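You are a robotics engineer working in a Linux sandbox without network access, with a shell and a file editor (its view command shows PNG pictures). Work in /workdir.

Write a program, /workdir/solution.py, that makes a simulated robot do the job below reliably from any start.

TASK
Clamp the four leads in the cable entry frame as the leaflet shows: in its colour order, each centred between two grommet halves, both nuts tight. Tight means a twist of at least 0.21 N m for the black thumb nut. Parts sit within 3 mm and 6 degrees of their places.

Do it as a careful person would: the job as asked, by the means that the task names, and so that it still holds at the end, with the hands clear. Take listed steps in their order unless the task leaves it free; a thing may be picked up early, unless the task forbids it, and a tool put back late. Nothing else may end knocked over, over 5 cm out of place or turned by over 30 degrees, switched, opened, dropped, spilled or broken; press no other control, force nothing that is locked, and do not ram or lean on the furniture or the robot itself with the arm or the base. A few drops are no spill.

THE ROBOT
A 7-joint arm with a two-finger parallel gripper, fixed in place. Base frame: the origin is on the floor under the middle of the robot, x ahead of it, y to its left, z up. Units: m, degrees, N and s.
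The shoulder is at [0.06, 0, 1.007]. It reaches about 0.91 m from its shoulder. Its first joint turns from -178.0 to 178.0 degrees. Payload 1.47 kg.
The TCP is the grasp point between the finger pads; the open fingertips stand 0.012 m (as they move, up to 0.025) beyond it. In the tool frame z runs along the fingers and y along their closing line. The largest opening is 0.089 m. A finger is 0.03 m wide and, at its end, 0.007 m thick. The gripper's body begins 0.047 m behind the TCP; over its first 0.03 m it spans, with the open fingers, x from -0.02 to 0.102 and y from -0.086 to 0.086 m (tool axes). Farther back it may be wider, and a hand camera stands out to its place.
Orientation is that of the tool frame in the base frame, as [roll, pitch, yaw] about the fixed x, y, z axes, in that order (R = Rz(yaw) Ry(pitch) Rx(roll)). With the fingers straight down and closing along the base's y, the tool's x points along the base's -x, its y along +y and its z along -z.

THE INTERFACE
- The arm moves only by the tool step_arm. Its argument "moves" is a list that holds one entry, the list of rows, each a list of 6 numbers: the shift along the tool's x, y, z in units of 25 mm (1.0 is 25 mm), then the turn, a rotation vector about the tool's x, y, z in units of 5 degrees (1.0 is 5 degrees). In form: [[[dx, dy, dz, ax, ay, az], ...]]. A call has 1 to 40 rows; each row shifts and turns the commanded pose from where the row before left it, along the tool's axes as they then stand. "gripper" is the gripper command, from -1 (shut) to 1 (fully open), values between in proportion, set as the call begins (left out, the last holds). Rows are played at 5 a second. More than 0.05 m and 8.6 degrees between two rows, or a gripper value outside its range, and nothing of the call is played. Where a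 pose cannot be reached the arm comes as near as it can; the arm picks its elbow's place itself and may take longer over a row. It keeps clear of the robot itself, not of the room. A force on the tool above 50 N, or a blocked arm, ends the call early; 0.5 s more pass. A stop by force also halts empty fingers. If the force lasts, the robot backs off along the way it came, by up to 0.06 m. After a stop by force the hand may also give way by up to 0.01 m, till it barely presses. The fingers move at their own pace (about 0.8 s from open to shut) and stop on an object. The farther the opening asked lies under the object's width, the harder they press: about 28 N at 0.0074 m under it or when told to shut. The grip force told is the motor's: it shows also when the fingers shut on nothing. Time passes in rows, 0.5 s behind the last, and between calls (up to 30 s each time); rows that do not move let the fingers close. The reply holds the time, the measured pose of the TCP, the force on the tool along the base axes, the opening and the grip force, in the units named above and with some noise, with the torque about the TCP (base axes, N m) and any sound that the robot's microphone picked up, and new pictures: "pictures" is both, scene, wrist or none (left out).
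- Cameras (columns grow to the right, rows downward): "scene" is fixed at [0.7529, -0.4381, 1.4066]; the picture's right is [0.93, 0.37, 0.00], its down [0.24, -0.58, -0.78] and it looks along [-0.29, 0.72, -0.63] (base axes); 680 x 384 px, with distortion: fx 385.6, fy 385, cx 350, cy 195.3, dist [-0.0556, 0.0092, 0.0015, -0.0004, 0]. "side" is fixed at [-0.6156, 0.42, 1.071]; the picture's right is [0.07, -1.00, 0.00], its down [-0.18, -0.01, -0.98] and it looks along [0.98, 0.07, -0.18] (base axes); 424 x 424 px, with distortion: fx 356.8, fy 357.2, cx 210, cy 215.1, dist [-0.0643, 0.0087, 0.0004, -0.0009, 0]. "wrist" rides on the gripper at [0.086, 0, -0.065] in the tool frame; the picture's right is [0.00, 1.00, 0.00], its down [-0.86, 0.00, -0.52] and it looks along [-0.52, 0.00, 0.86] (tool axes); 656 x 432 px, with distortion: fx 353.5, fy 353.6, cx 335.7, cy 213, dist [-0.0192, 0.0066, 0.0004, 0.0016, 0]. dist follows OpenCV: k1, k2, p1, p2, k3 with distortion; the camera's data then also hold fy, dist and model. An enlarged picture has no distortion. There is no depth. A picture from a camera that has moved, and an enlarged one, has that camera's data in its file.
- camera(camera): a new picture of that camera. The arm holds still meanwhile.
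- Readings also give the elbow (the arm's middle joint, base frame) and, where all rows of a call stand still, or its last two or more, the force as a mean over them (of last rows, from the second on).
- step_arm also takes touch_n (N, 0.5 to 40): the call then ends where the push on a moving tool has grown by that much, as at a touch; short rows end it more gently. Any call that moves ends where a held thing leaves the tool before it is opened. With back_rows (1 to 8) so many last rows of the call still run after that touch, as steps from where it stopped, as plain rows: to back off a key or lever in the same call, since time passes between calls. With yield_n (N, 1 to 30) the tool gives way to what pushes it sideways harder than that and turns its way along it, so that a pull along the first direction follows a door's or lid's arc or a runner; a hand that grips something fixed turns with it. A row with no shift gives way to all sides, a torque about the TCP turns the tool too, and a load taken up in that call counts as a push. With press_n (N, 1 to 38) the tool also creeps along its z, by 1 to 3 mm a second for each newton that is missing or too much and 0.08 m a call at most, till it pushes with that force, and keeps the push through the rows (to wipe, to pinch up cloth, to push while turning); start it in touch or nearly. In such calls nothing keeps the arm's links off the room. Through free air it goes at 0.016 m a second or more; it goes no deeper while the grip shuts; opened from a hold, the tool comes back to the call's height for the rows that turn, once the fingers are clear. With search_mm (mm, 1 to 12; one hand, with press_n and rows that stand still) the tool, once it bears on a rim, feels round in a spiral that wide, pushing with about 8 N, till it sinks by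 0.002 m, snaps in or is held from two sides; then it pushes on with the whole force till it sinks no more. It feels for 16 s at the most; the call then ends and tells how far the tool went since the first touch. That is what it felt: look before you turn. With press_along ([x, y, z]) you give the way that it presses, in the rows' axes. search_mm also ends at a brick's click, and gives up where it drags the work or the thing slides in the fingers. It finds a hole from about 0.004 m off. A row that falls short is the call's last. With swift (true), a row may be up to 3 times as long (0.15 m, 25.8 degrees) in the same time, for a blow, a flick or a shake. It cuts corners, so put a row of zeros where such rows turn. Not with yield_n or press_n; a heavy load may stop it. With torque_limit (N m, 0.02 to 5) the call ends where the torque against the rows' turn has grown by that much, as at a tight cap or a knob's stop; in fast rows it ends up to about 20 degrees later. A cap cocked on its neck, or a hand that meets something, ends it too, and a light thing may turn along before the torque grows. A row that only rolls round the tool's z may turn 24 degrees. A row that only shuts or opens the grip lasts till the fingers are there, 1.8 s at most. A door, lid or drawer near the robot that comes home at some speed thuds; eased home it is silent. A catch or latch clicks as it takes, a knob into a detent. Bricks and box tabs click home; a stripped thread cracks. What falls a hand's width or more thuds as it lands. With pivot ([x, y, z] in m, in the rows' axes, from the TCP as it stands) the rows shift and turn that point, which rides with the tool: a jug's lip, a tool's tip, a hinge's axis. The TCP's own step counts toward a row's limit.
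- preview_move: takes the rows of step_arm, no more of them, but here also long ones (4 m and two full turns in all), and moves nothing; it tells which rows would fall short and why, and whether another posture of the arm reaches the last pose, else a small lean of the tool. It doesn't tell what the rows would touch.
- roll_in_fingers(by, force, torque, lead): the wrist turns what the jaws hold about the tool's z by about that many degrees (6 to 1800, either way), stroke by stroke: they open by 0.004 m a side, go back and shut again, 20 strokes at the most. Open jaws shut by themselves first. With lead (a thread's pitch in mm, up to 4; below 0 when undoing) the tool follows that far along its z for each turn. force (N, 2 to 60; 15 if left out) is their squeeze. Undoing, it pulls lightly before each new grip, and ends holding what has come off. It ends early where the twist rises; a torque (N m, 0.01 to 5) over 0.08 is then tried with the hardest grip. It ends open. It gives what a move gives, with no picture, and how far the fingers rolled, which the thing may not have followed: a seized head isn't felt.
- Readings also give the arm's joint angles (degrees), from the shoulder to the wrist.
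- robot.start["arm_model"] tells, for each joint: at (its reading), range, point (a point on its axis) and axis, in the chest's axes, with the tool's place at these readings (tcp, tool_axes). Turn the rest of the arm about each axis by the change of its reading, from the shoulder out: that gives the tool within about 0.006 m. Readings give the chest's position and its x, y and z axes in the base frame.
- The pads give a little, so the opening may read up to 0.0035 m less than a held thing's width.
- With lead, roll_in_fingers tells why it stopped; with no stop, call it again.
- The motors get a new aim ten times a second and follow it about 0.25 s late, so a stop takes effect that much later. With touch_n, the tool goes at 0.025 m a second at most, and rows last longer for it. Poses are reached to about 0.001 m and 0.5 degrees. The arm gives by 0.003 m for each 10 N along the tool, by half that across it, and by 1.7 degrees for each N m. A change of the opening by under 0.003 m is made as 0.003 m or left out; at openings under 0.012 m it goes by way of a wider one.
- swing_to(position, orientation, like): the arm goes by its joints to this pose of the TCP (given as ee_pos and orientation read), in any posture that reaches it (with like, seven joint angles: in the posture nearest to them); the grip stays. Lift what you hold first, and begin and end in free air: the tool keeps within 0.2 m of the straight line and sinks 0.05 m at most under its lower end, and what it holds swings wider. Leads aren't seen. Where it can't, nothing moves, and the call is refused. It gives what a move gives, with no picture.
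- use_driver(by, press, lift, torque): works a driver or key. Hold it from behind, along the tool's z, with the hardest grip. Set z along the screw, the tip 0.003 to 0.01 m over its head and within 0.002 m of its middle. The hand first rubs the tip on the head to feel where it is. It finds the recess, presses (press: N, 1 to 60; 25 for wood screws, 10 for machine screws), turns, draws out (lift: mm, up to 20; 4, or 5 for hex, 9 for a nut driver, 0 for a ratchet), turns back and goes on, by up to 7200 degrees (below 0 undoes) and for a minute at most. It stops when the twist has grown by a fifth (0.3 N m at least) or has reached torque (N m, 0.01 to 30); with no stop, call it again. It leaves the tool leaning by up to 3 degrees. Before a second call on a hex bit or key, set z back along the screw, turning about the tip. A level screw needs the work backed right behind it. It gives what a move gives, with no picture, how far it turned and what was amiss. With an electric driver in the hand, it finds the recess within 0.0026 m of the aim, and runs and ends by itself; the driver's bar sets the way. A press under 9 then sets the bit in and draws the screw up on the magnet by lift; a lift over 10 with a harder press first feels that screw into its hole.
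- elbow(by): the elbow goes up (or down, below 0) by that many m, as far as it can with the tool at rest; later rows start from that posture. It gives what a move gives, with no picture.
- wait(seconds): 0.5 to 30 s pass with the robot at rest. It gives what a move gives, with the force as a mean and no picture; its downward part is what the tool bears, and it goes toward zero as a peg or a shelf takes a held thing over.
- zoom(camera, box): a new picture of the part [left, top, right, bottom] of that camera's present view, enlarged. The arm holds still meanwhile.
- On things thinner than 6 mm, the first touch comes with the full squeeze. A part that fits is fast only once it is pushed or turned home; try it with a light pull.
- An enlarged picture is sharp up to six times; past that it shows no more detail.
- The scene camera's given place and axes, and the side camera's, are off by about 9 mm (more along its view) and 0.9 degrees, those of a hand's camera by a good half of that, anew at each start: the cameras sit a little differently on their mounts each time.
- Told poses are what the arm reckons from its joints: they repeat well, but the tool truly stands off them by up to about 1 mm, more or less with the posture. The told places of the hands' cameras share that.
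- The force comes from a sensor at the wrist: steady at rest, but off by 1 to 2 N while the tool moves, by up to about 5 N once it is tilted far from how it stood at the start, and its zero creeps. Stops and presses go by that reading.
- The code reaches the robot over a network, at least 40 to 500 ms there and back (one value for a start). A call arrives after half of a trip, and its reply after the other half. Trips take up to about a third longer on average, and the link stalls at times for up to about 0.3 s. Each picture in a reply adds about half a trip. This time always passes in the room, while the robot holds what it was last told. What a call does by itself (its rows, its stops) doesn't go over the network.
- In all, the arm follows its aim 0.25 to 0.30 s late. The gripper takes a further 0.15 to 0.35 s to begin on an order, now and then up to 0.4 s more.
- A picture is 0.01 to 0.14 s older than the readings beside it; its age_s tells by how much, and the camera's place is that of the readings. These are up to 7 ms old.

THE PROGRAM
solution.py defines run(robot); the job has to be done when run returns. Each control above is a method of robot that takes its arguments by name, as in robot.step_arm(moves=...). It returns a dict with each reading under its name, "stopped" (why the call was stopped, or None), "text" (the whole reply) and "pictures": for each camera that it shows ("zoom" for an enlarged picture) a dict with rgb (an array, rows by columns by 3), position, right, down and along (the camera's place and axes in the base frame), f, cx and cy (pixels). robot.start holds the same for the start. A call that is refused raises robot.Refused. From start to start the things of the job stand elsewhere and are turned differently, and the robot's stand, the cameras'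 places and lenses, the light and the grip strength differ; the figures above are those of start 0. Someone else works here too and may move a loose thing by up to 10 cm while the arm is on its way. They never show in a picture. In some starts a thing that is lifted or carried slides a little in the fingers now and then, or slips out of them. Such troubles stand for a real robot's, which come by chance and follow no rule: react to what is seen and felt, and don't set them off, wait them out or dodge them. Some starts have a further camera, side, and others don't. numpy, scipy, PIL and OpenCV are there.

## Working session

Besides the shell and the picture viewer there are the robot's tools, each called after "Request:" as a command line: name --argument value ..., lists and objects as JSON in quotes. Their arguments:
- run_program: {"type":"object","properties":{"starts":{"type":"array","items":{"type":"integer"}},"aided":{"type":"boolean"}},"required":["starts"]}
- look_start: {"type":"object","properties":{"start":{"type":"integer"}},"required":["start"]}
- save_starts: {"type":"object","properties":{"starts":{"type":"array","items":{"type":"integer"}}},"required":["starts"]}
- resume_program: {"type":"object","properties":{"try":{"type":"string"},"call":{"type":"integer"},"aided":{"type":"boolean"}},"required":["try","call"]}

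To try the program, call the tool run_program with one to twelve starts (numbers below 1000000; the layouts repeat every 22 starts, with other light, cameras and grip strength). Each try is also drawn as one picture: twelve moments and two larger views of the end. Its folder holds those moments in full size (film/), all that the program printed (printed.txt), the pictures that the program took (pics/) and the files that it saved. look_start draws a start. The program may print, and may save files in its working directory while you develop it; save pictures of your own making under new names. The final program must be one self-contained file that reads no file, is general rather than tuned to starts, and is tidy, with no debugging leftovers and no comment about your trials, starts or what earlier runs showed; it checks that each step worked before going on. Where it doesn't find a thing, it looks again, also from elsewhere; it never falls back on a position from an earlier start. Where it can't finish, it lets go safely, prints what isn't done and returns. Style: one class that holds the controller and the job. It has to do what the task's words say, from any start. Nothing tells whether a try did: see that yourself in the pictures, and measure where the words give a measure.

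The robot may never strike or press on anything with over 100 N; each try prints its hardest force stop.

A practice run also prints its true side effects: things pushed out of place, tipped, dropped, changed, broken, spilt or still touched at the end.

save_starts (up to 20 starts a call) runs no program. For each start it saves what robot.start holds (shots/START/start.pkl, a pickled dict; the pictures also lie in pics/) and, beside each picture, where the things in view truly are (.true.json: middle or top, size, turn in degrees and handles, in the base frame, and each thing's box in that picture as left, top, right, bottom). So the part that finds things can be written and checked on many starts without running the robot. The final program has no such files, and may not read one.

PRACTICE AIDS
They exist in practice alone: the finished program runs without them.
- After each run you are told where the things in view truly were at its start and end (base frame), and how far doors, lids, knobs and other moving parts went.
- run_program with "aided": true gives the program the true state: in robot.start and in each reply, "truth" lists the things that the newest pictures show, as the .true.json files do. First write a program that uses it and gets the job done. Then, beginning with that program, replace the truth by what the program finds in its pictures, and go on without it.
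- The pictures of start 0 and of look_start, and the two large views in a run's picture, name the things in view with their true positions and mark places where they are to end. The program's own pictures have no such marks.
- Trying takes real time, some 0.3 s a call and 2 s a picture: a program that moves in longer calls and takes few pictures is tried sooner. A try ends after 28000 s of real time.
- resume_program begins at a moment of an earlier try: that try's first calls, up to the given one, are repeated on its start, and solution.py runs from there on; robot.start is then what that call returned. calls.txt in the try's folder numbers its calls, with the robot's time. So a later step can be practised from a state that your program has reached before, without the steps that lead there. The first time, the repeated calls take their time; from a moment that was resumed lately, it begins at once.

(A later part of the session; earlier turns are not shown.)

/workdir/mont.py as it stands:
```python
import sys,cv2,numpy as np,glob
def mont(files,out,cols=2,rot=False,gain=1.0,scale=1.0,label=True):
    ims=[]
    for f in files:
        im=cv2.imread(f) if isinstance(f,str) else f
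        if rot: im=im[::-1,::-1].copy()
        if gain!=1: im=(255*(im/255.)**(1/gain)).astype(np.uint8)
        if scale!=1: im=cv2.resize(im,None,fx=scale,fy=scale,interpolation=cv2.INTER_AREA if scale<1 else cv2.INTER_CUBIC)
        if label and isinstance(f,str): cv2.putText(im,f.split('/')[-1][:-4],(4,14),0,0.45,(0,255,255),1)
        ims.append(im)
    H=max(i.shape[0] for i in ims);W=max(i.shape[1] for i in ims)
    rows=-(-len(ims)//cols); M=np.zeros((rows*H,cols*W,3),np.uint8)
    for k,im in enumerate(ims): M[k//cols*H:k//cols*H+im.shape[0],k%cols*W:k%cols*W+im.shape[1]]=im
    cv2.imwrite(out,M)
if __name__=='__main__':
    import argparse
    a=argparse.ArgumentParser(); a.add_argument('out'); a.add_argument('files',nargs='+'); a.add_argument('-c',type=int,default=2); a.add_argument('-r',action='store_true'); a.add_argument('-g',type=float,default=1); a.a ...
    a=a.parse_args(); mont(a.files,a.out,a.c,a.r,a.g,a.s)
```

View /workdir/tmp/a.png

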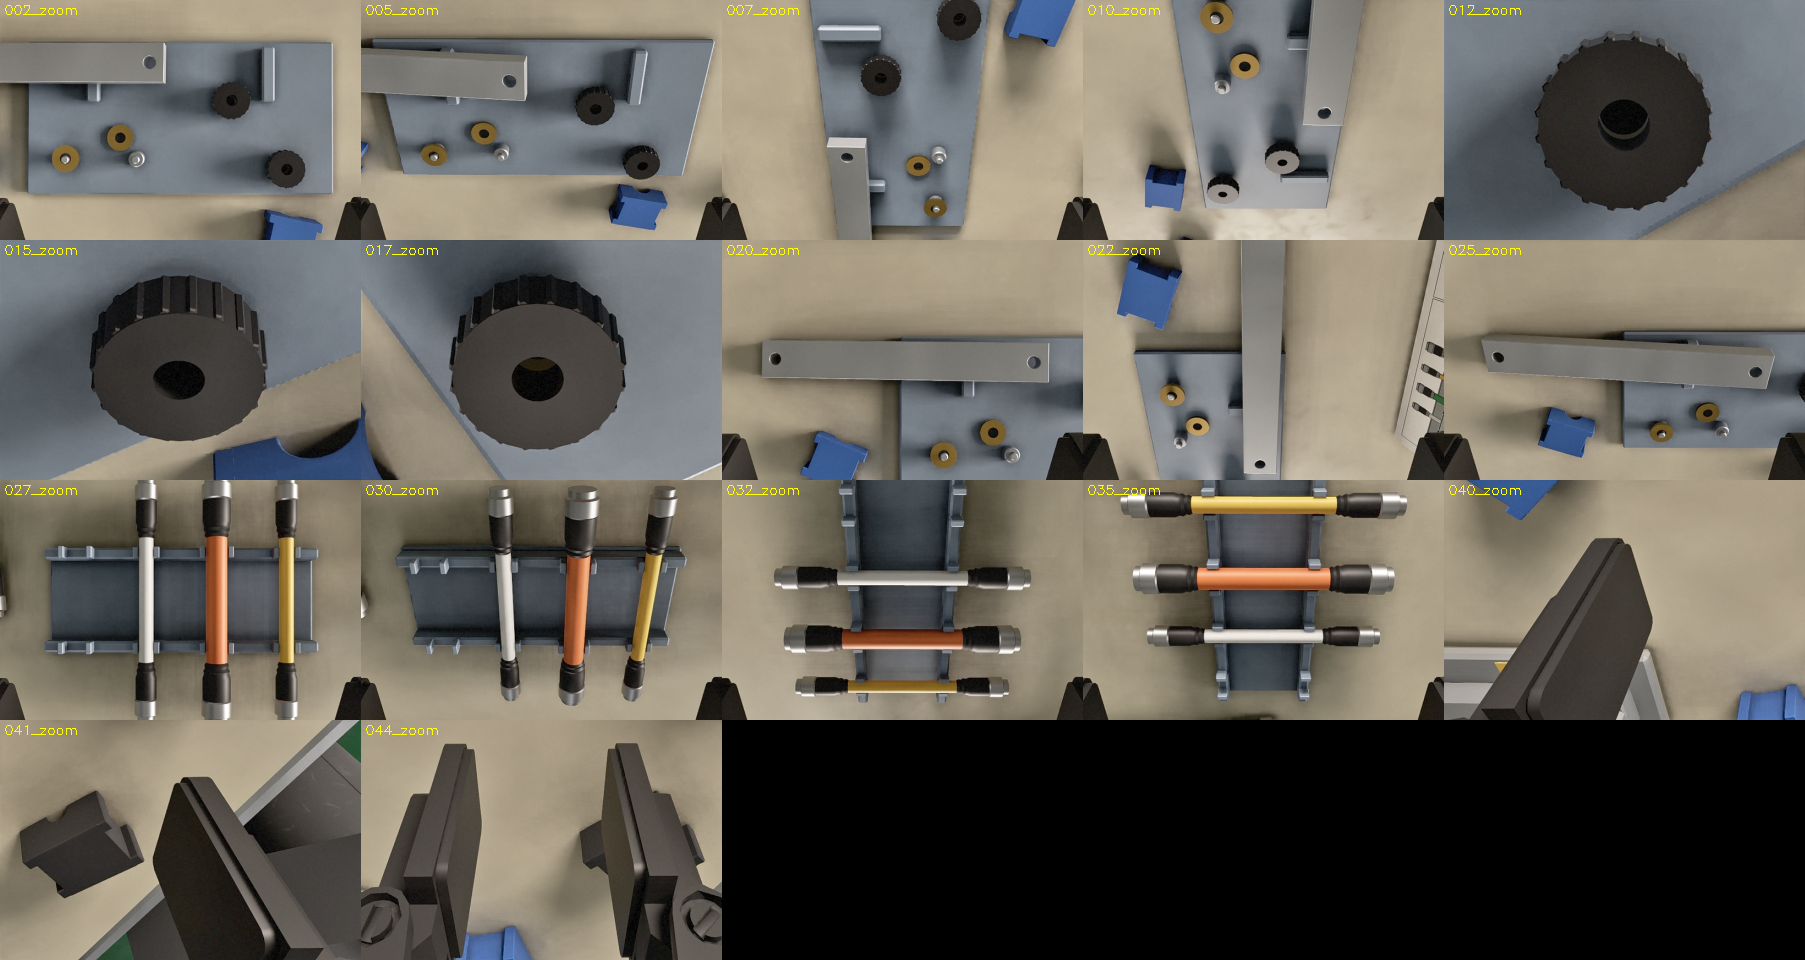

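```bash
cd /workdir && ls && wc -l src/*.py dv.py exp.py && cat src/geo.py
```

```text
__pycache__
dev.py
dv.py
exp.py
mont.py
pics
runs
shots
solution.py
src
start0
t_cal.py
t_frame.py
t_frame2.py
t_parts.py
tmp
  226 src/geo.py
   51 src/kin.py
   62 dv.py
   59 exp.py
  398 total
import itertools
from types import SimpleNamespace as Record

import cv2
import numpy as np
from scipy.spatial import ConvexHull
from scipy.spatial.transform import Rotation

MM = 0.001
X, Y, Z = np.eye(3)


# ---------------------------------------------------------------- poses

def unit(v):
    return v / np.maximum(np.linalg.norm(v, axis=-1, keepdims=True), 1e-12)


def spin(axis, degrees):
    return Rotation.from_rotvec(np.radians(degrees) * unit(np.asarray(axis, float))).as_matrix()


def pose(at=(0, 0, 0), axes=np.eye(3)):
    T = np.eye(4)
    T[:3, :3], T[:3, 3] = axes, at
    return T


def turned(axis, degrees):
    return pose(axes=spin(axis, degrees))


def inverse(T):
    return pose(-T[:3, :3].T @ T[:3, 3], T[:3, :3].T)


def carry(T, points):
    return np.asarray(points) @ T[:3, :3].T + T[:3, 3]


def nudged(T, d):
    """T shifted by d[:3] and turned by d[3:] (radians) about its origin, along the outer axes."""
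    return pose(T[:3, 3] + d[:3], Rotation.from_rotvec(d[3:]).as_matrix() @ T[:3, :3])


def offset(A, B):
    """The nudge that takes pose A to pose B."""
    return np.r_[B[:3, 3] - A[:3, 3], Rotation.from_matrix(B[:3, :3] @ A[:3, :3].T).as_rotvec()]


def apart(A, B):
    """Distance (m) and angle (degrees) between two poses."""
    d = offset(A, B)
    return np.linalg.norm(d[:3]), np.degrees(np.linalg.norm(d[3:]))


def angle(a, b):
    return np.degrees(np.arccos(np.clip(unit(a) @ unit(b), -1, 1)))


def heading(v):
    return np.degrees(np.arctan2(v[1], v[0]))


# ---------------------------------------------------------------- shapes

def solid(corners, smooth=0.0):
    """A convex body from its corners (mm). Edges flatter than `smooth` degrees show only in outline."""
    corners = np.asarray(corners, float) * MM
    hull = ConvexHull(corners)
    planes = hull.equations
    edges = []
    for i, others in enumerate(hull.neighbors):
        for k, j in enumerate(others):
            bend = planes[i, :3] @ planes[j, :3]
            if j > i and bend < 0.99999:
                a, b = corners[np.delete(hull.simplices[i], k)]
                edges.append(np.r_[a, b, planes[i, :3], planes[j, :3], bend > np.cos(np.radians(smooth))])
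    _, first = np.unique(np.round(planes, 6), axis=0, return_index=True)
    return Record(corners=corners, planes=planes[first], edges=np.array(edges))


def block(low, high, bevel=0.0):
    """A box (mm) with bevelled edges."""
    middle, half = np.add(low, high) / 2, np.subtract(high, low) / 2
    signs = np.array(list(itertools.product((-1, 1), repeat=3)))
    return solid([middle + s * (half - bevel * (1 - keep)) for s in signs for keep in np.eye(3)])


def lathe(profile, at=(0, 0, 0), axes=np.eye(3), sides=36):
    """A convex body of revolution about z from (radius, z) pairs (mm)."""
    a = np.linspace(0, 2 * np.pi, sides, endpoint=False)
    rings = [np.c_[r * np.cos(a), r * np.sin(a), np.full(sides, z)] for r, z in profile]
    return solid(np.vstack(rings) @ np.transpose(axes) + at, smooth=360 / sides + 2)


def drawn(points, face, closed=True):
    """The edges of a line (mm) that lies on a face with the given normal."""
    a = np.asarray(points, float) * MM
    b = np.roll(a, -1, axis=0)
    edges = np.c_[a, b, np.tile(face, (len(a), 2)), np.zeros(len(a))]
    return edges if closed else edges[:-1]


def circle(radius, at, sides=24):
    a = np.linspace(0, 2 * np.pi, sides, endpoint=False)
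    return np.c_[radius * np.cos(a), radius * np.sin(a), np.zeros(sides)] + at


def shape(solids, lines=(), own_edges=True):
    edges = [s.edges for s in solids] if own_edges else []
    return Record(solids=solids, edges=np.vstack(edges + list(lines)),
                  corners=np.vstack([s.corners for s in solids]))


def hidden(points, eye, bodies, margin=-0.15 * MM):
    """Which points are hidden from the eye by the bodies, given as (shape, pose)."""
    out = np.zeros(len(points), bool)
    for form, T in bodies:
        back = inverse(T)
        p, e = carry(back, points), carry(back, eye)
        ray = unit(p - e)
        for s in form.solids:
            middle = (s.corners.min(0) + s.corners.max(0)) / 2
            reach = np.linalg.norm(s.corners - middle, axis=1).max() + abs(margin)
            near = np.flatnonzero(~out & (np.linalg.norm(np.cross(ray, middle - e), axis=1) < reach))
            at_point = p[near] @ s.planes[:, :3].T + s.planes[:, 3] - margin
            at_eye = s.planes[:, :3] @ e + s.planes[:, 3] - margin
            with np.errstate(divide="ignore", invalid="ignore"):
                t = at_point / (at_point - at_eye)
            enter = np.where(at_point > 0, np.where(at_eye > 0, 2, t), 0).max(1, initial=0)
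            leave = np.where((at_point <= 0) & (at_eye > 0), t, 1).min(1, initial=1)
            out[near] = enter < leave
    return out


# ---------------------------------------------------------------- pictures

def project(view, points):
    p = carry(inverse(view.pose), points)
    return view.f * p[..., :2] / np.maximum(p[..., 2:], 1e-3) + view.centre


def rays(view, pixels):
    p = (np.asarray(pixels, float) - view.centre) / view.f
    return np.concatenate([p, np.ones_like(p[..., :1])], -1) @ view.pose[:3, :3].T


def on_level(view, pixels, z):
    """Where the lines of sight through the pixels meet the height z."""
    eye, d = view.pose[:3, 3], rays(view, pixels)
    return eye + d * (z - eye[2]) / np.minimum(d[..., 2:], -1e-3)


def inside(view, pixels, border=0):
    size = np.array(view.image.shape[1::-1])
    return np.all((pixels >= border) & (pixels <= size - 1 - border), axis=-1)


def sample(image, pixels):
    p = np.asarray(pixels, np.float32)
    if not p.size:
        return np.zeros(p.shape[:-1] + image.shape[2:], image.dtype)
    flat = p.reshape(len(p), -1, 2)
    values = cv2.remap(image, flat, None, cv2.INTER_LINEAR, borderMode=cv2.BORDER_REPLICATE)
    return values.reshape(p.shape[:-1] + image.shape[2:])


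def edge_points(view, form, T, covers=(), spacing=5.0):
    """Points on the edges of a shape that the view should show, with the edges' normals in the picture."""
    eye = carry(inverse(T), view.pose[:3, 3])
    e = form.edges
    sight = unit(eye - (e[:, 0:3] + e[:, 3:6]) / 2)
    first, second = np.sum(sight * e[:, 6:9], 1), np.sum(sight * e[:, 9:12], 1)
    outline = (first > 0) != (second > 0)
    index = np.flatnonzero(outline | (first > 0) & (e[:, 12] == 0))
    a, b = project(view, carry(T, e[index, 0:3])), project(view, carry(T, e[index, 3:6]))
    length = np.minimum(np.linalg.norm(b - a, axis=1), 3000)
    ends = np.cumsum(length)
    stations = np.arange(spacing / 2, length.sum(), spacing)
    k = np.searchsorted(ends, stations)
    part = 1 - (ends[k] - stations) / length[k]
    index = index[k]
    local = e[index, 0:3] + part[:, None] * (e[index, 3:6] - e[index, 0:3])
    world = carry(T, local)
    pixel = project(view, world)
    keep = inside(view, pixel, 4)
    keep[keep] = ~hidden(world[keep], view.pose[:3, 3], [(form, T)])
    keep[keep] = ~hidden(world[keep], view.pose[:3, 3], covers, 0.5 * MM)
    normal = unit(b - a)[k] @ [[0, 1], [-1, 0]]
    return Record(local=local[keep], pixel=pixel[keep], normal=normal[keep], outline=outline[index][keep],
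                  edge=index[keep], part=part[keep])


def edge_profiles(view, marks, reach):
    """The picture's contrast across each edge point, from -reach to reach pixels."""
    across = np.arange(-reach - 1, reach + 2)[None, :, None] * marks.normal[:, None]
    along = marks.normal[:, None] @ [[0, 1], [-1, 0]]
    strips = sum(sample(view.image, marks.pixel[:, None] + across + t * along) for t in (-2, -1, 0, 1, 2)) / 5
    return np.linalg.norm(strips[:, 2:] - strips[:, :-2], axis=2)


def edge_peaks(profiles, floor):
    """Sub-pixel places and weights of the contrast peaks along each profile."""
    left, mid, right = profiles[:, :-2], profiles[:, 1:-1], profiles[:, 2:]
    peak = (mid > left) & (mid >= right) & (mid > floor)
    peak &= mid > 0.35 * cv2.dilate(profiles, np.ones((1, 7), np.uint8))[:, 1:-1]
    shift = 0.5 * (left - right) / np.minimum(left - 2 * mid + right, -1e-6)
    place = np.arange(mid.shape[1]) - (mid.shape[1] - 1) / 2 + np.clip(shift, -0.5, 0.5)
    return place, peak * mid / (mid + 3 * floor)


def pixel_rates(view, world, normal, origin):
    """How far edge points move along their normals for a nudge of their body about the origin."""
    p = carry(inverse(view.pose), world)
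    g = np.c_[normal, -np.sum(normal * p[:, :2], 1) / p[:, 2]] * view.f / p[:, 2:]
    g = g @ view.pose[:3, :3].T
    return np.c_[g, np.cross(world - origin, g)]


def match(place, weight, moved, blur):
    """Soft choice among each point's peaks: how far the chosen peak lies off, and how sure the choice is."""
    gap = place - moved[:, None]
    w = weight * np.exp(-0.5 * (gap / blur) ** 2)
    total = w.sum(1)
    return (w * gap).sum(1) / np.maximum(total, 1e-9), total / (total + 0.25)
```

```bash
cd /workdir && cat src/kin.py dv.py exp.py t_parts.py
```

```text
# ---------------------------------------------------------------- the arm's geometry

def read_chain(start):
    """The joint axes and the tool's pose at one set of joint readings, in the base frame."""
    model = start["arm_model"]
    chest = pose(start["chest position"], Rotation.from_matrix(np.transpose(start["chest axes"])).as_matrix())
    tool = pose(model["tcp"], Rotation.from_matrix(np.transpose(model["tool_axes"])).as_matrix())
    axes = unit(np.array(model["axis"]) @ chest[:3, :3].T)
    return Record(at=np.array(model["at"]), range=np.array(model["range"]), tool=chest @ tool, axes=axes,
                  points=carry(chest, model["point"]), shoulder=carry(chest, model["point"][0]))


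def forward(chain, joints):
    """The tool's pose, and each joint's point and axis, at these joint angles."""
    turns = Rotation.from_rotvec(chain.axes * np.radians(joints - chain.at)[:, None]).as_matrix()
    R, t = np.eye(3), np.zeros(3)
    points, axes = np.empty((7, 3)), np.empty((7, 3))
    for i, (turn, point) in enumerate(zip(turns, chain.points)):
        points[i], axes[i] = R @ point + t, R @ chain.axes[i]
        R = R @ turn
        t = points[i] - R @ point
    return pose(t, R) @ chain.tool, points, axes


def fingers_down(yaw):
    """Tool axes with the fingers straight down and the camera towards this heading."""
    return spin(Z, yaw) @ np.diag([1.0, -1.0, -1.0])


def posture(chain, T):
    """Elbow-up joint angles for a tool pose, well inside the joints' ranges, or None."""
    out = T[:3, 3] - chain.shoulder
    roll = (heading(out) - heading(T[:3, 0] - T[2, 0] * T[:3, 2] / min(T[2, 2] - 1, -0.1)) + 180) % 360 - 180
    q = np.array([heading(out), 10, 0, 100, 0, 60, roll], float)
    keep_straight = np.diag([0, 0, 1, 0, 0.3, 0, 0]) * 1e-6
    for _ in range(25):
        tool, points, axes = forward(chain, q)
        miss = offset(tool, T) * [1, 1, 1, 0.3, 0.3, 0.3]
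        J = np.vstack([np.cross(axes, tool[:3, 3] - points).T, 0.3 * axes.T])
        step = np.degrees(np.linalg.solve(J.T @ J + keep_straight + 1e-8 * np.eye(7),
                                          J.T @ miss - keep_straight @ np.radians(q)))
        q += step * min(1, 25 / max(np.abs(step).max(), 1e-9))
        if q[3] < 15:
            return None
        if np.abs(step).max() < 0.05:
            break
    q[6] = (q[6] + 180) % 360 - 180
    free = np.all(q > chain.range[:, 0] + 8) and np.all(q < chain.range[:, 1] - 5)
    return q if free and np.linalg.norm(miss) < 0.3 * MM and q[3] > 36 and abs(q[2]) < 45 else None
import sys,json,glob,os,pickle
sys.path.insert(0,'/workdir/src')
from geo import *
np.set_printoptions(precision=4,suppress=True,linewidth=170)
def mkview(c,rgb=None):
    rgb=c['rgb'] if rgb is None else rgb
    A=np.c_[c['right'],c['down'],c['along']]; A=Rotation.from_matrix(A).as_matrix()
    im=np.sqrt(rgb.astype(np.float32)+4)*16
    return Record(rgb=rgb,image=cv2.GaussianBlur(im,(0,0),0.7),pose=pose(c['position'],A),told=pose(c['position'],A),f=c['f'],centre=np.array([c['cx'],c['cy']])+PIX,floor=4.0)
PIX=-0.5
def load(f):
    c=json.load(open(f.replace('.png','.json'))); return mkview(c,cv2.imread(f)[...,::-1].copy())
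def overlay(v,bodies,covers=(),s=1,gain=1.4,spacing=4):
    im=(255*(v.rgb[...,::-1]/255.)**(1/gain)).astype(np.uint8); im=cv2.resize(im,None,fx=s,fy=s,interpolation=cv2.INTER_CUBIC)
    for form,T in bodies:
        m=edge_points(v,form,T,covers,spacing)
        for p in m.pixel:
            x,y=np.round((p+0.5)*s-0.5).astype(int); im[y,x]=(0,0,255)
            if s>1 or 1: im[min(y+0,im.shape[0]-1),min(x+1,im.shape[1]-1)]=(0,0,255)
    return im
from scipy.spatial import cKDTree
def bundle(vs,make,P,T,free,dof=(0,1,2,5),mount=None,fitmount=True,blurs=(10,7,5,4,3,2,1.5,1.2,1,1),shift_sd=0.3*MM,groups=None,dims_from=3,covers=None,verbose=True):
    """fit named dims, pose, camera mount and a shift per picture group"""
    mount=np.eye(4) if mount is None else mount; P=dict(P)
    groups=groups or list(range(len(vs))); G=max(groups)+1; sh=np.zeros((G,3)); nf=len(free)
    for it,blur in enumerate(blurs):
        form=make(P); mid=(form.edges[:,:3]+form.edges[:,3:6])/2; D=[]
        for k in free:
            f2=make({**P,k:P[k]+0.01}); e=f2.edges; j=cKDTree((e[:,:3]+e[:,3:6])/2).query(mid)[1]; e=e[j,:6].copy()
            fl=np.linalg.norm(e[:,:3]-form.edges[:,:3],axis=1)>np.linalg.norm(e[:,3:]-form.edges[:,:3],axis=1); e[fl]=np.c_[e[fl,3:],e[fl,:3]]
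            D.append((e-form.edges[:,:6])/0.01)
        N=12+nf+3*G; H=np.zeros((N,N)); g=np.zeros(N); st=[]
        for v,gi in zip(vs,groups):
            v.pose=v.told@mount; v.pose[:3,3]+=sh[gi]
            m=edge_points(v,form,T,covers(v) if covers else ())
            if len(m.local)<5: continue
            pl,w=edge_peaks(edge_profiles(v,m,int(3*blur)+2),v.floor); r,s=match(pl,w,np.zeros(len(pl)),blur)
            W=carry(T,m.local); J=np.zeros((len(r),N)); a=pixel_rates(v,W,m.normal,T[:3,3]); J[:,:6]=a
            c=-pixel_rates(v,W,m.normal,v.pose[:3,3]); R=v.told[:3,:3]; J[:,6:9]=c[:,:3]@R; J[:,9:12]=c[:,3:]@R
            for i,d in enumerate(D):
                d=d[m.edge]; J[:,12+i]=np.sum(a[:,:3]*((d[:,:3]*(1-m.part[:,None])+d[:,3:]*m.part[:,None])@T[:3,:3].T),1)
            J[:,12+nf+3*gi:15+nf+3*gi]=c[:,:3]
            s=s/max(blur,1)**2/20; H+=J.T@(J*s[:,None]); g+=J.T@(s*r); st.append((np.mean(s>0.3/max(blur,1)**2/20),np.sqrt(np.sum(s*r*r)/s.sum())))
        pr=np.r_[[1e2 if i in dof else 1e16 for i in range(6)],np.array([1/0.02**2]*3+[1/0.05**2]*3) if fitmount else [1e16]*6,[1 if it>=dims_from else 1e9]*nf,[1/shift_sd**2]*(3*G)]
        g[12+nf:]-=sh.ravel()/shift_sd**2
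        d=np.linalg.solve(H+np.diag(pr),g)*1.3
        T=nudged(T,d[:6]); mount=nudged(mount,d[6:12]); sh+=d[12+nf:].reshape(G,3)
        for i,k in enumerate(free): P[k]+=d[12+i]
    if verbose:
        print('fit',np.array(st).round(2).tolist()); print('T',T[:3,3],heading(T[:3,0]),'mount',offset(np.eye(4),mount)*[1e3,1e3,1e3,57.3,57.3,57.3]); print({k:round(float(P[k]),2) for k in free}); print('shifts',(sh*1e3).round(2).tolist())
    return P,T,mount
def survey(s):
    d=glob.glob(f'runs/01[45]_start{s}')[0]
    return [load(f) for f in sorted(glob.glob(d+'/pics/*zoom.png'))]
def mosaic(vs,h,x0=0.2,x1=0.95,y0=-0.6,y1=0.6,res=0.0013,z=0.75):
    a,b=np.meshgrid(np.arange(y1,y0,-res),np.arange(x1,x0,-res)); P=np.stack([b,a,0*a+z],-1)@spin(Z,h).T
    best=np.full(a.shape,1e9); out=np.zeros(a.shape+(3,),np.uint8)
    for v in vs:
        u=project(v,P); d=np.linalg.norm(u-[335,190],axis=-1); ok=inside(v,u)&~((u[...,1]>270)&(np.abs(u[...,0]-335)>110))&(d<best)
        out[ok]=sample(v.rgb,u)[ok]; best[ok]=d[ok]
    return out
HEAD={s:(0 if s in (3,7,8,11,14,17,18,19) else 45) for s in range(22)}
from dv import *
SH=np.array([0.06,0,0])
def down(yaw): return spin(Z,yaw)@np.diag([1.,-1,-1])
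def tip(gap): return (-30.4+np.sqrt(55**2-(gap/MM/2-9)**2))*MM
def polar(T):
    p=T[:3,3]-SH; th=heading(p); L=spin(Z,-th)@T[:3,:3]
    ax=np.cross(-Z,L[:,2]); tilt=unit(ax)*np.radians(angle(-Z,L[:,2]))
    return np.r_[th,np.hypot(p[0],p[1]),p[2],heading((Rotation.from_rotvec(-tilt).as_matrix()@L)[:,0]),tilt]
def unpolar(c):
    B=spin(Z,c[0]); return pose(SH+B@[c[1],0,c[2]],B@Rotation.from_rotvec(c[4:]).as_matrix()@down(c[3]))
class E:
    def __init__(s,robot): s.r=robot; s.take(robot.start); s.aim=s.T.copy()
    def take(s,o):
        s.o=o; s.T=pose(o['ee_pos'],Rotation.from_euler('xyz',o['orientation'],degrees=True).as_matrix()); s.gap=o['finger_gap']; s.F=np.array(o.get('mean force',o['contact_force'])); return o
    def show(s,tag='',ref=None):
        o=s.o; p=s.T[:3,3] if ref is None else carry(inverse(ref),s.T[:3,3])
        print(tag,'t',o['time_s'],'p',(p*1000).round(1),'F',s.F,'T',o['torque'],'gap',o['finger_gap'],o['gripper_force'],(o['stopped'] or '')[:30])
    def follow(s,path,hold=0,**k):
        rows=[];a=s.aim
        for T in path:
            d=inverse(a)@T; rows.append([float(v) for v in np.r_[d[:3,3]/0.025,Rotation.from_matrix(d[:3,:3]).as_rotvec(degrees=True)/5]]); a=T
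        rows+=[[0.]*6]*hold
        for i in range(0,len(rows),40):
            s.take(s.r.step_arm(moves=[rows[i:i+40]],**k))
            if s.o['stopped']: s.aim=pose(s.T[:3,3],a[:3,:3]); return
        s.aim=a
    def line(s,T,step=0.03,**k):
        d=offset(s.aim,T); n=int(max(1,np.ceil(np.linalg.norm(d[:3])/step),np.ceil(np.degrees(np.linalg.norm(d[3:]))/8)))
        s.follow([nudged(s.aim,d*(i+1)/n) for i in range(n)],**k)
    def arc(s,T,**k):
        a,b=polar(s.aim),polar(T); fine=[unpolar(a+(b-a)*t) for t in np.linspace(0,1,21)]
        m=np.max([apart(u,v) for u,v in zip(fine,fine[1:])],0)*20; n=int(np.ceil(max(m[0]/0.045,m[1]/8,1)))
        s.follow([unpolar(a+(b-a)*(i+1)/n) for i in range(n)],**k)
    def settle(s,T):
        s.line(T,hold=3)
        for i in range(3):
            d=offset(s.T,T)
            if np.linalg.norm(d[:2])<0.25*MM: break
            s.follow([nudged(s.aim,np.r_[d[:3]*.7,0,0,0])],hold=3)
    def grip(s,gap): s.follow([],hold=1,gripper=float(np.clip(gap/0.0445-1,-1,1)))
    def up(s,z=0.88,**k): T=s.aim.copy(); T[2,3]=z; s.line(T,**k)
    def zoom(s,box=(0,0,656,432)): return s.r.zoom(camera='wrist',box=list(box))
    def best(s,p,yaw):
        return min((pose(p,down(y)) for y in (yaw,yaw+180)),key=lambda T:abs(polar(T)[3]))
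    def over(s,T,z=0.88): U=T.copy(); U[2,3]=z; s.up(max(z,0.88)); s.arc(U)
    def pick(s,xy,yaw,tipz,w,op=0.012,T=None):
        T=s.best([*xy,tipz+tip(w)],yaw) if T is None else T
        s.over(T); s.grip(w+op); s.settle(pose([0,0,.03])@T); s.line(T,step=0.004,touch_n=4,hold=2); s.show('down'); s.grip(0); s.show('grip'); s.up(s.aim[2,3]+0.04,hold=3); s.show('lift'); s.zoom((170,130,500,400))
        return T
exec(open('/workdir/src/kin.py').read())
CAM=pose([0.086,0,-0.064],np.c_[[0,1,0],[-0.8558,0,-0.5173],[-0.5173,0,0.8558]])
def swing(e,T):
    if not hasattr(e,'chain'): e.chain=read_chain(e.r.start)
    q=posture(e.chain,T)
    if q is None: print('no ik'); return False
    e.take(e.r.swing_to(position=T[:3,3].tolist(),orientation=Rotation.from_matrix(T[:3,:3]).as_euler('xyz',degrees=True).tolist(),like=q.tolist())); e.aim=T.copy(); e.q=q
    return True
def viewpose(P,dist,R):
    return pose(np.array(P)-R@CAM[:3,2]*dist-R@CAM[:3,3],R)
exec(open('t_frame.py').read().split('P=dict')[0])
P,T,M=pickle.load(open('tmp/frame2.pk','rb'))
P.update(rx=112,ry=17,rz=19,rb=1.1)
P,T,M=bundle(vs,make,P,T,['rx','ry','rz','rb','bz','lz'],dof=(0,1,2,5),mount=M,groups=[i//3 for i in range(12)],blurs=(2,2,2,1.5,1.5,1.2,1,1,1,1,1),dims_from=3)
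al={os.path.basename(f)[:3]:load(f) for f in sorted(glob.glob('runs/008_start6/pics/*zoom.png'))}
out=[]
def half(p):
    s=[block((-p['x'],-p['y'],-9),(p['x'],p['y'],9),p['b'])]
    for a in (-1,1):
        for b in (-1,1):
            x=sorted((a*(p['x']-1),a*p['ex'])); y=sorted((b*p['iy'],b*p['y'])); s.append(block((x[0],y[0],-9),(x[1],y[1],9),p['eb']))
    return shape(s,[drawn([(g*p['g'],-16,9),(g*p['g'],16,9)],Z,False) for g in (-1,1)] if p['g'] else [])
bl=(25,20,15,10,8,6,5,4,3,3,2,2,1.5,1.5,1,1,1)
v=[al['020'],al['023']]
Q,G,_=bundle(v,half,dict(x=17.5,y=17,b=.4,ex=21.5,iy=11,eb=.6,g=8),pose([0.236,0.324,0.749],spin(Z,174)),['x','y','ex','iy','g','eb'],dof=(0,1,2,5),mount=M,fitmount=False,blurs=bl,dims_from=6)
out+=[overlay(u,[(half(Q),G)]) for u in v]
v=[al['025'],al['027']]
Q,G,_=bundle(v,half,dict(x=17.5,y=17,b=.4,ex=21.5,iy=11,eb=.6,g=0),pose([0.307,0.221,0.749],spin(Z,-71)),['x','y','ex','iy','eb'],dof=(0,1,2,5),mount=M,fitmount=False,blurs=bl,dims_from=6)
out+=[overlay(u,[(half(Q),G)],gain=2) for u in v]
def ring(p): return shape([lathe([(p['r'],-p['h']),(p['r'],0)])],[drawn(circle(p['i'],(0,0,0)),Z)])
v=[al['031'],al['035']]
Q,G,_=bundle(v,ring,dict(r=10.5,h=2.4,i=4.2),pose([0.548,0.263,0.748]),['r','h','i'],dof=(0,1,2),mount=M,fitmount=False,blurs=bl,dims_from=6)
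out+=[overlay(v[1],[(ring(Q),G)])]
v=[al['032'],al['036']]
for u in v: u.pose=u.told@M
c=on_level(v[0],[93,1022-874],0.758)
Q,G,_=bundle(v,ring,dict(r=14,h=12,i=4.2),pose(c),['r','h','i'],dof=(0,1,2),mount=M,fitmount=False,blurs=bl[3:],dims_from=3)
out+=[overlay(v[1],[(ring(Q),G)],gain=2)]
mont(out,'tmp/a.png',3)
# lead profiles
u=al['040']; u.pose=u.told@M
g=u.rgb.astype(float)
L=pose([0.131,0.605,0.765],spin(Z,-45))
ys,xs=np.mgrid[-100:100:0.2,-70:70:0.2]
im=sample(u.rgb,project(u,carry(L,np.stack([ys*0+xs,ys,0*xs],-1)*MM)))
im=cv2.rotate(im,cv2.ROTATE_90_CLOCKWISE)
for k in range(0,1000,50): cv2.line(im,(k,0),(k,10+10*(k%250==0)),(255,0,0))
cv2.imwrite('tmp/b.png',(255*(im[...,::-1]/255)**.7).astype(np.uint8))
```

```bash
cd /workdir && cat t_frame.py | head -30 && python3 mont.py tmp/a.png runs/016_start6/pics/0{02,05,07,10,12,15,17,20,22,25,27,30}_zoom.png -c 3 -g 1.3 -s 0.8
```

```text
from dv import *
from mont import mont
vs=[load(f) for f in sorted(glob.glob('runs/008_start6/pics/*zoom.png'))[:12]]
def make(p):
    s=[block((-125,-38,0),(125,38,p['bz']),p['bb']),block((-p['rx'],-p['ry'],p['bz']-3),(p['rx'],p['ry'],p['rz']),p['rb'])]
    for x in (-p['pitch'],0,p['pitch']): s.append(block((x-p['dx'],-p['dy'],p['rz']-4),(x+p['dx'],p['dy'],p['dz']),p['db']))
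    for g in (-1,1):
        a,b=sorted((g*p['e0'],g*p['e1'])); s.append(block((a,-p['ey'],p['rz']-4),(b,p['ey'],p['ez']),p['eb']))
        s.append(lathe([(p['sr'],p['ez']-1),(p['sr'],p['sz']-p['sb']),(p['st'],p['sz'])],(g*p['sx'],0,0)))
    z=p['lz']
    return shape(s,[drawn([(p['l0'],p['l2'],z),(p['l1'],p['l2'],z),(p['l1'],p['l3'],z),(p['l0'],p['l3'],z)],Z)])
P=dict(bz=6,bb=1.5,rx=112,ry=17,rz=16,rb=1,pitch=48,dx=6,dy=10,dz=52,db=2,e0=90,e1=113,ey=10,ez=52,eb=2,sr=4,sz=83,sb=2,st=2.7,sx=101,l0=-97,l1=-47,l2=-34,l3=-22,lz=6.3)
F=pose([0.327,0.493,0.74],spin(Z,68))
groups=[i//3 for i in range(12)]
P,T,M=bundle(vs,make,P,F,list(P),groups=groups,blurs=(14,12,10,10,8,8,6,6,5,5,4,4,3,3,3,3,2,2,2,1.5,1.5,1.2,1,1),dims_from=8)
pickle.dump((P,T,M),open('tmp/frame.pk','wb'))
mont([overlay(vs[i],[(make(P),T)]) for i in (1,5,7,10)],'tmp/a.png')
```

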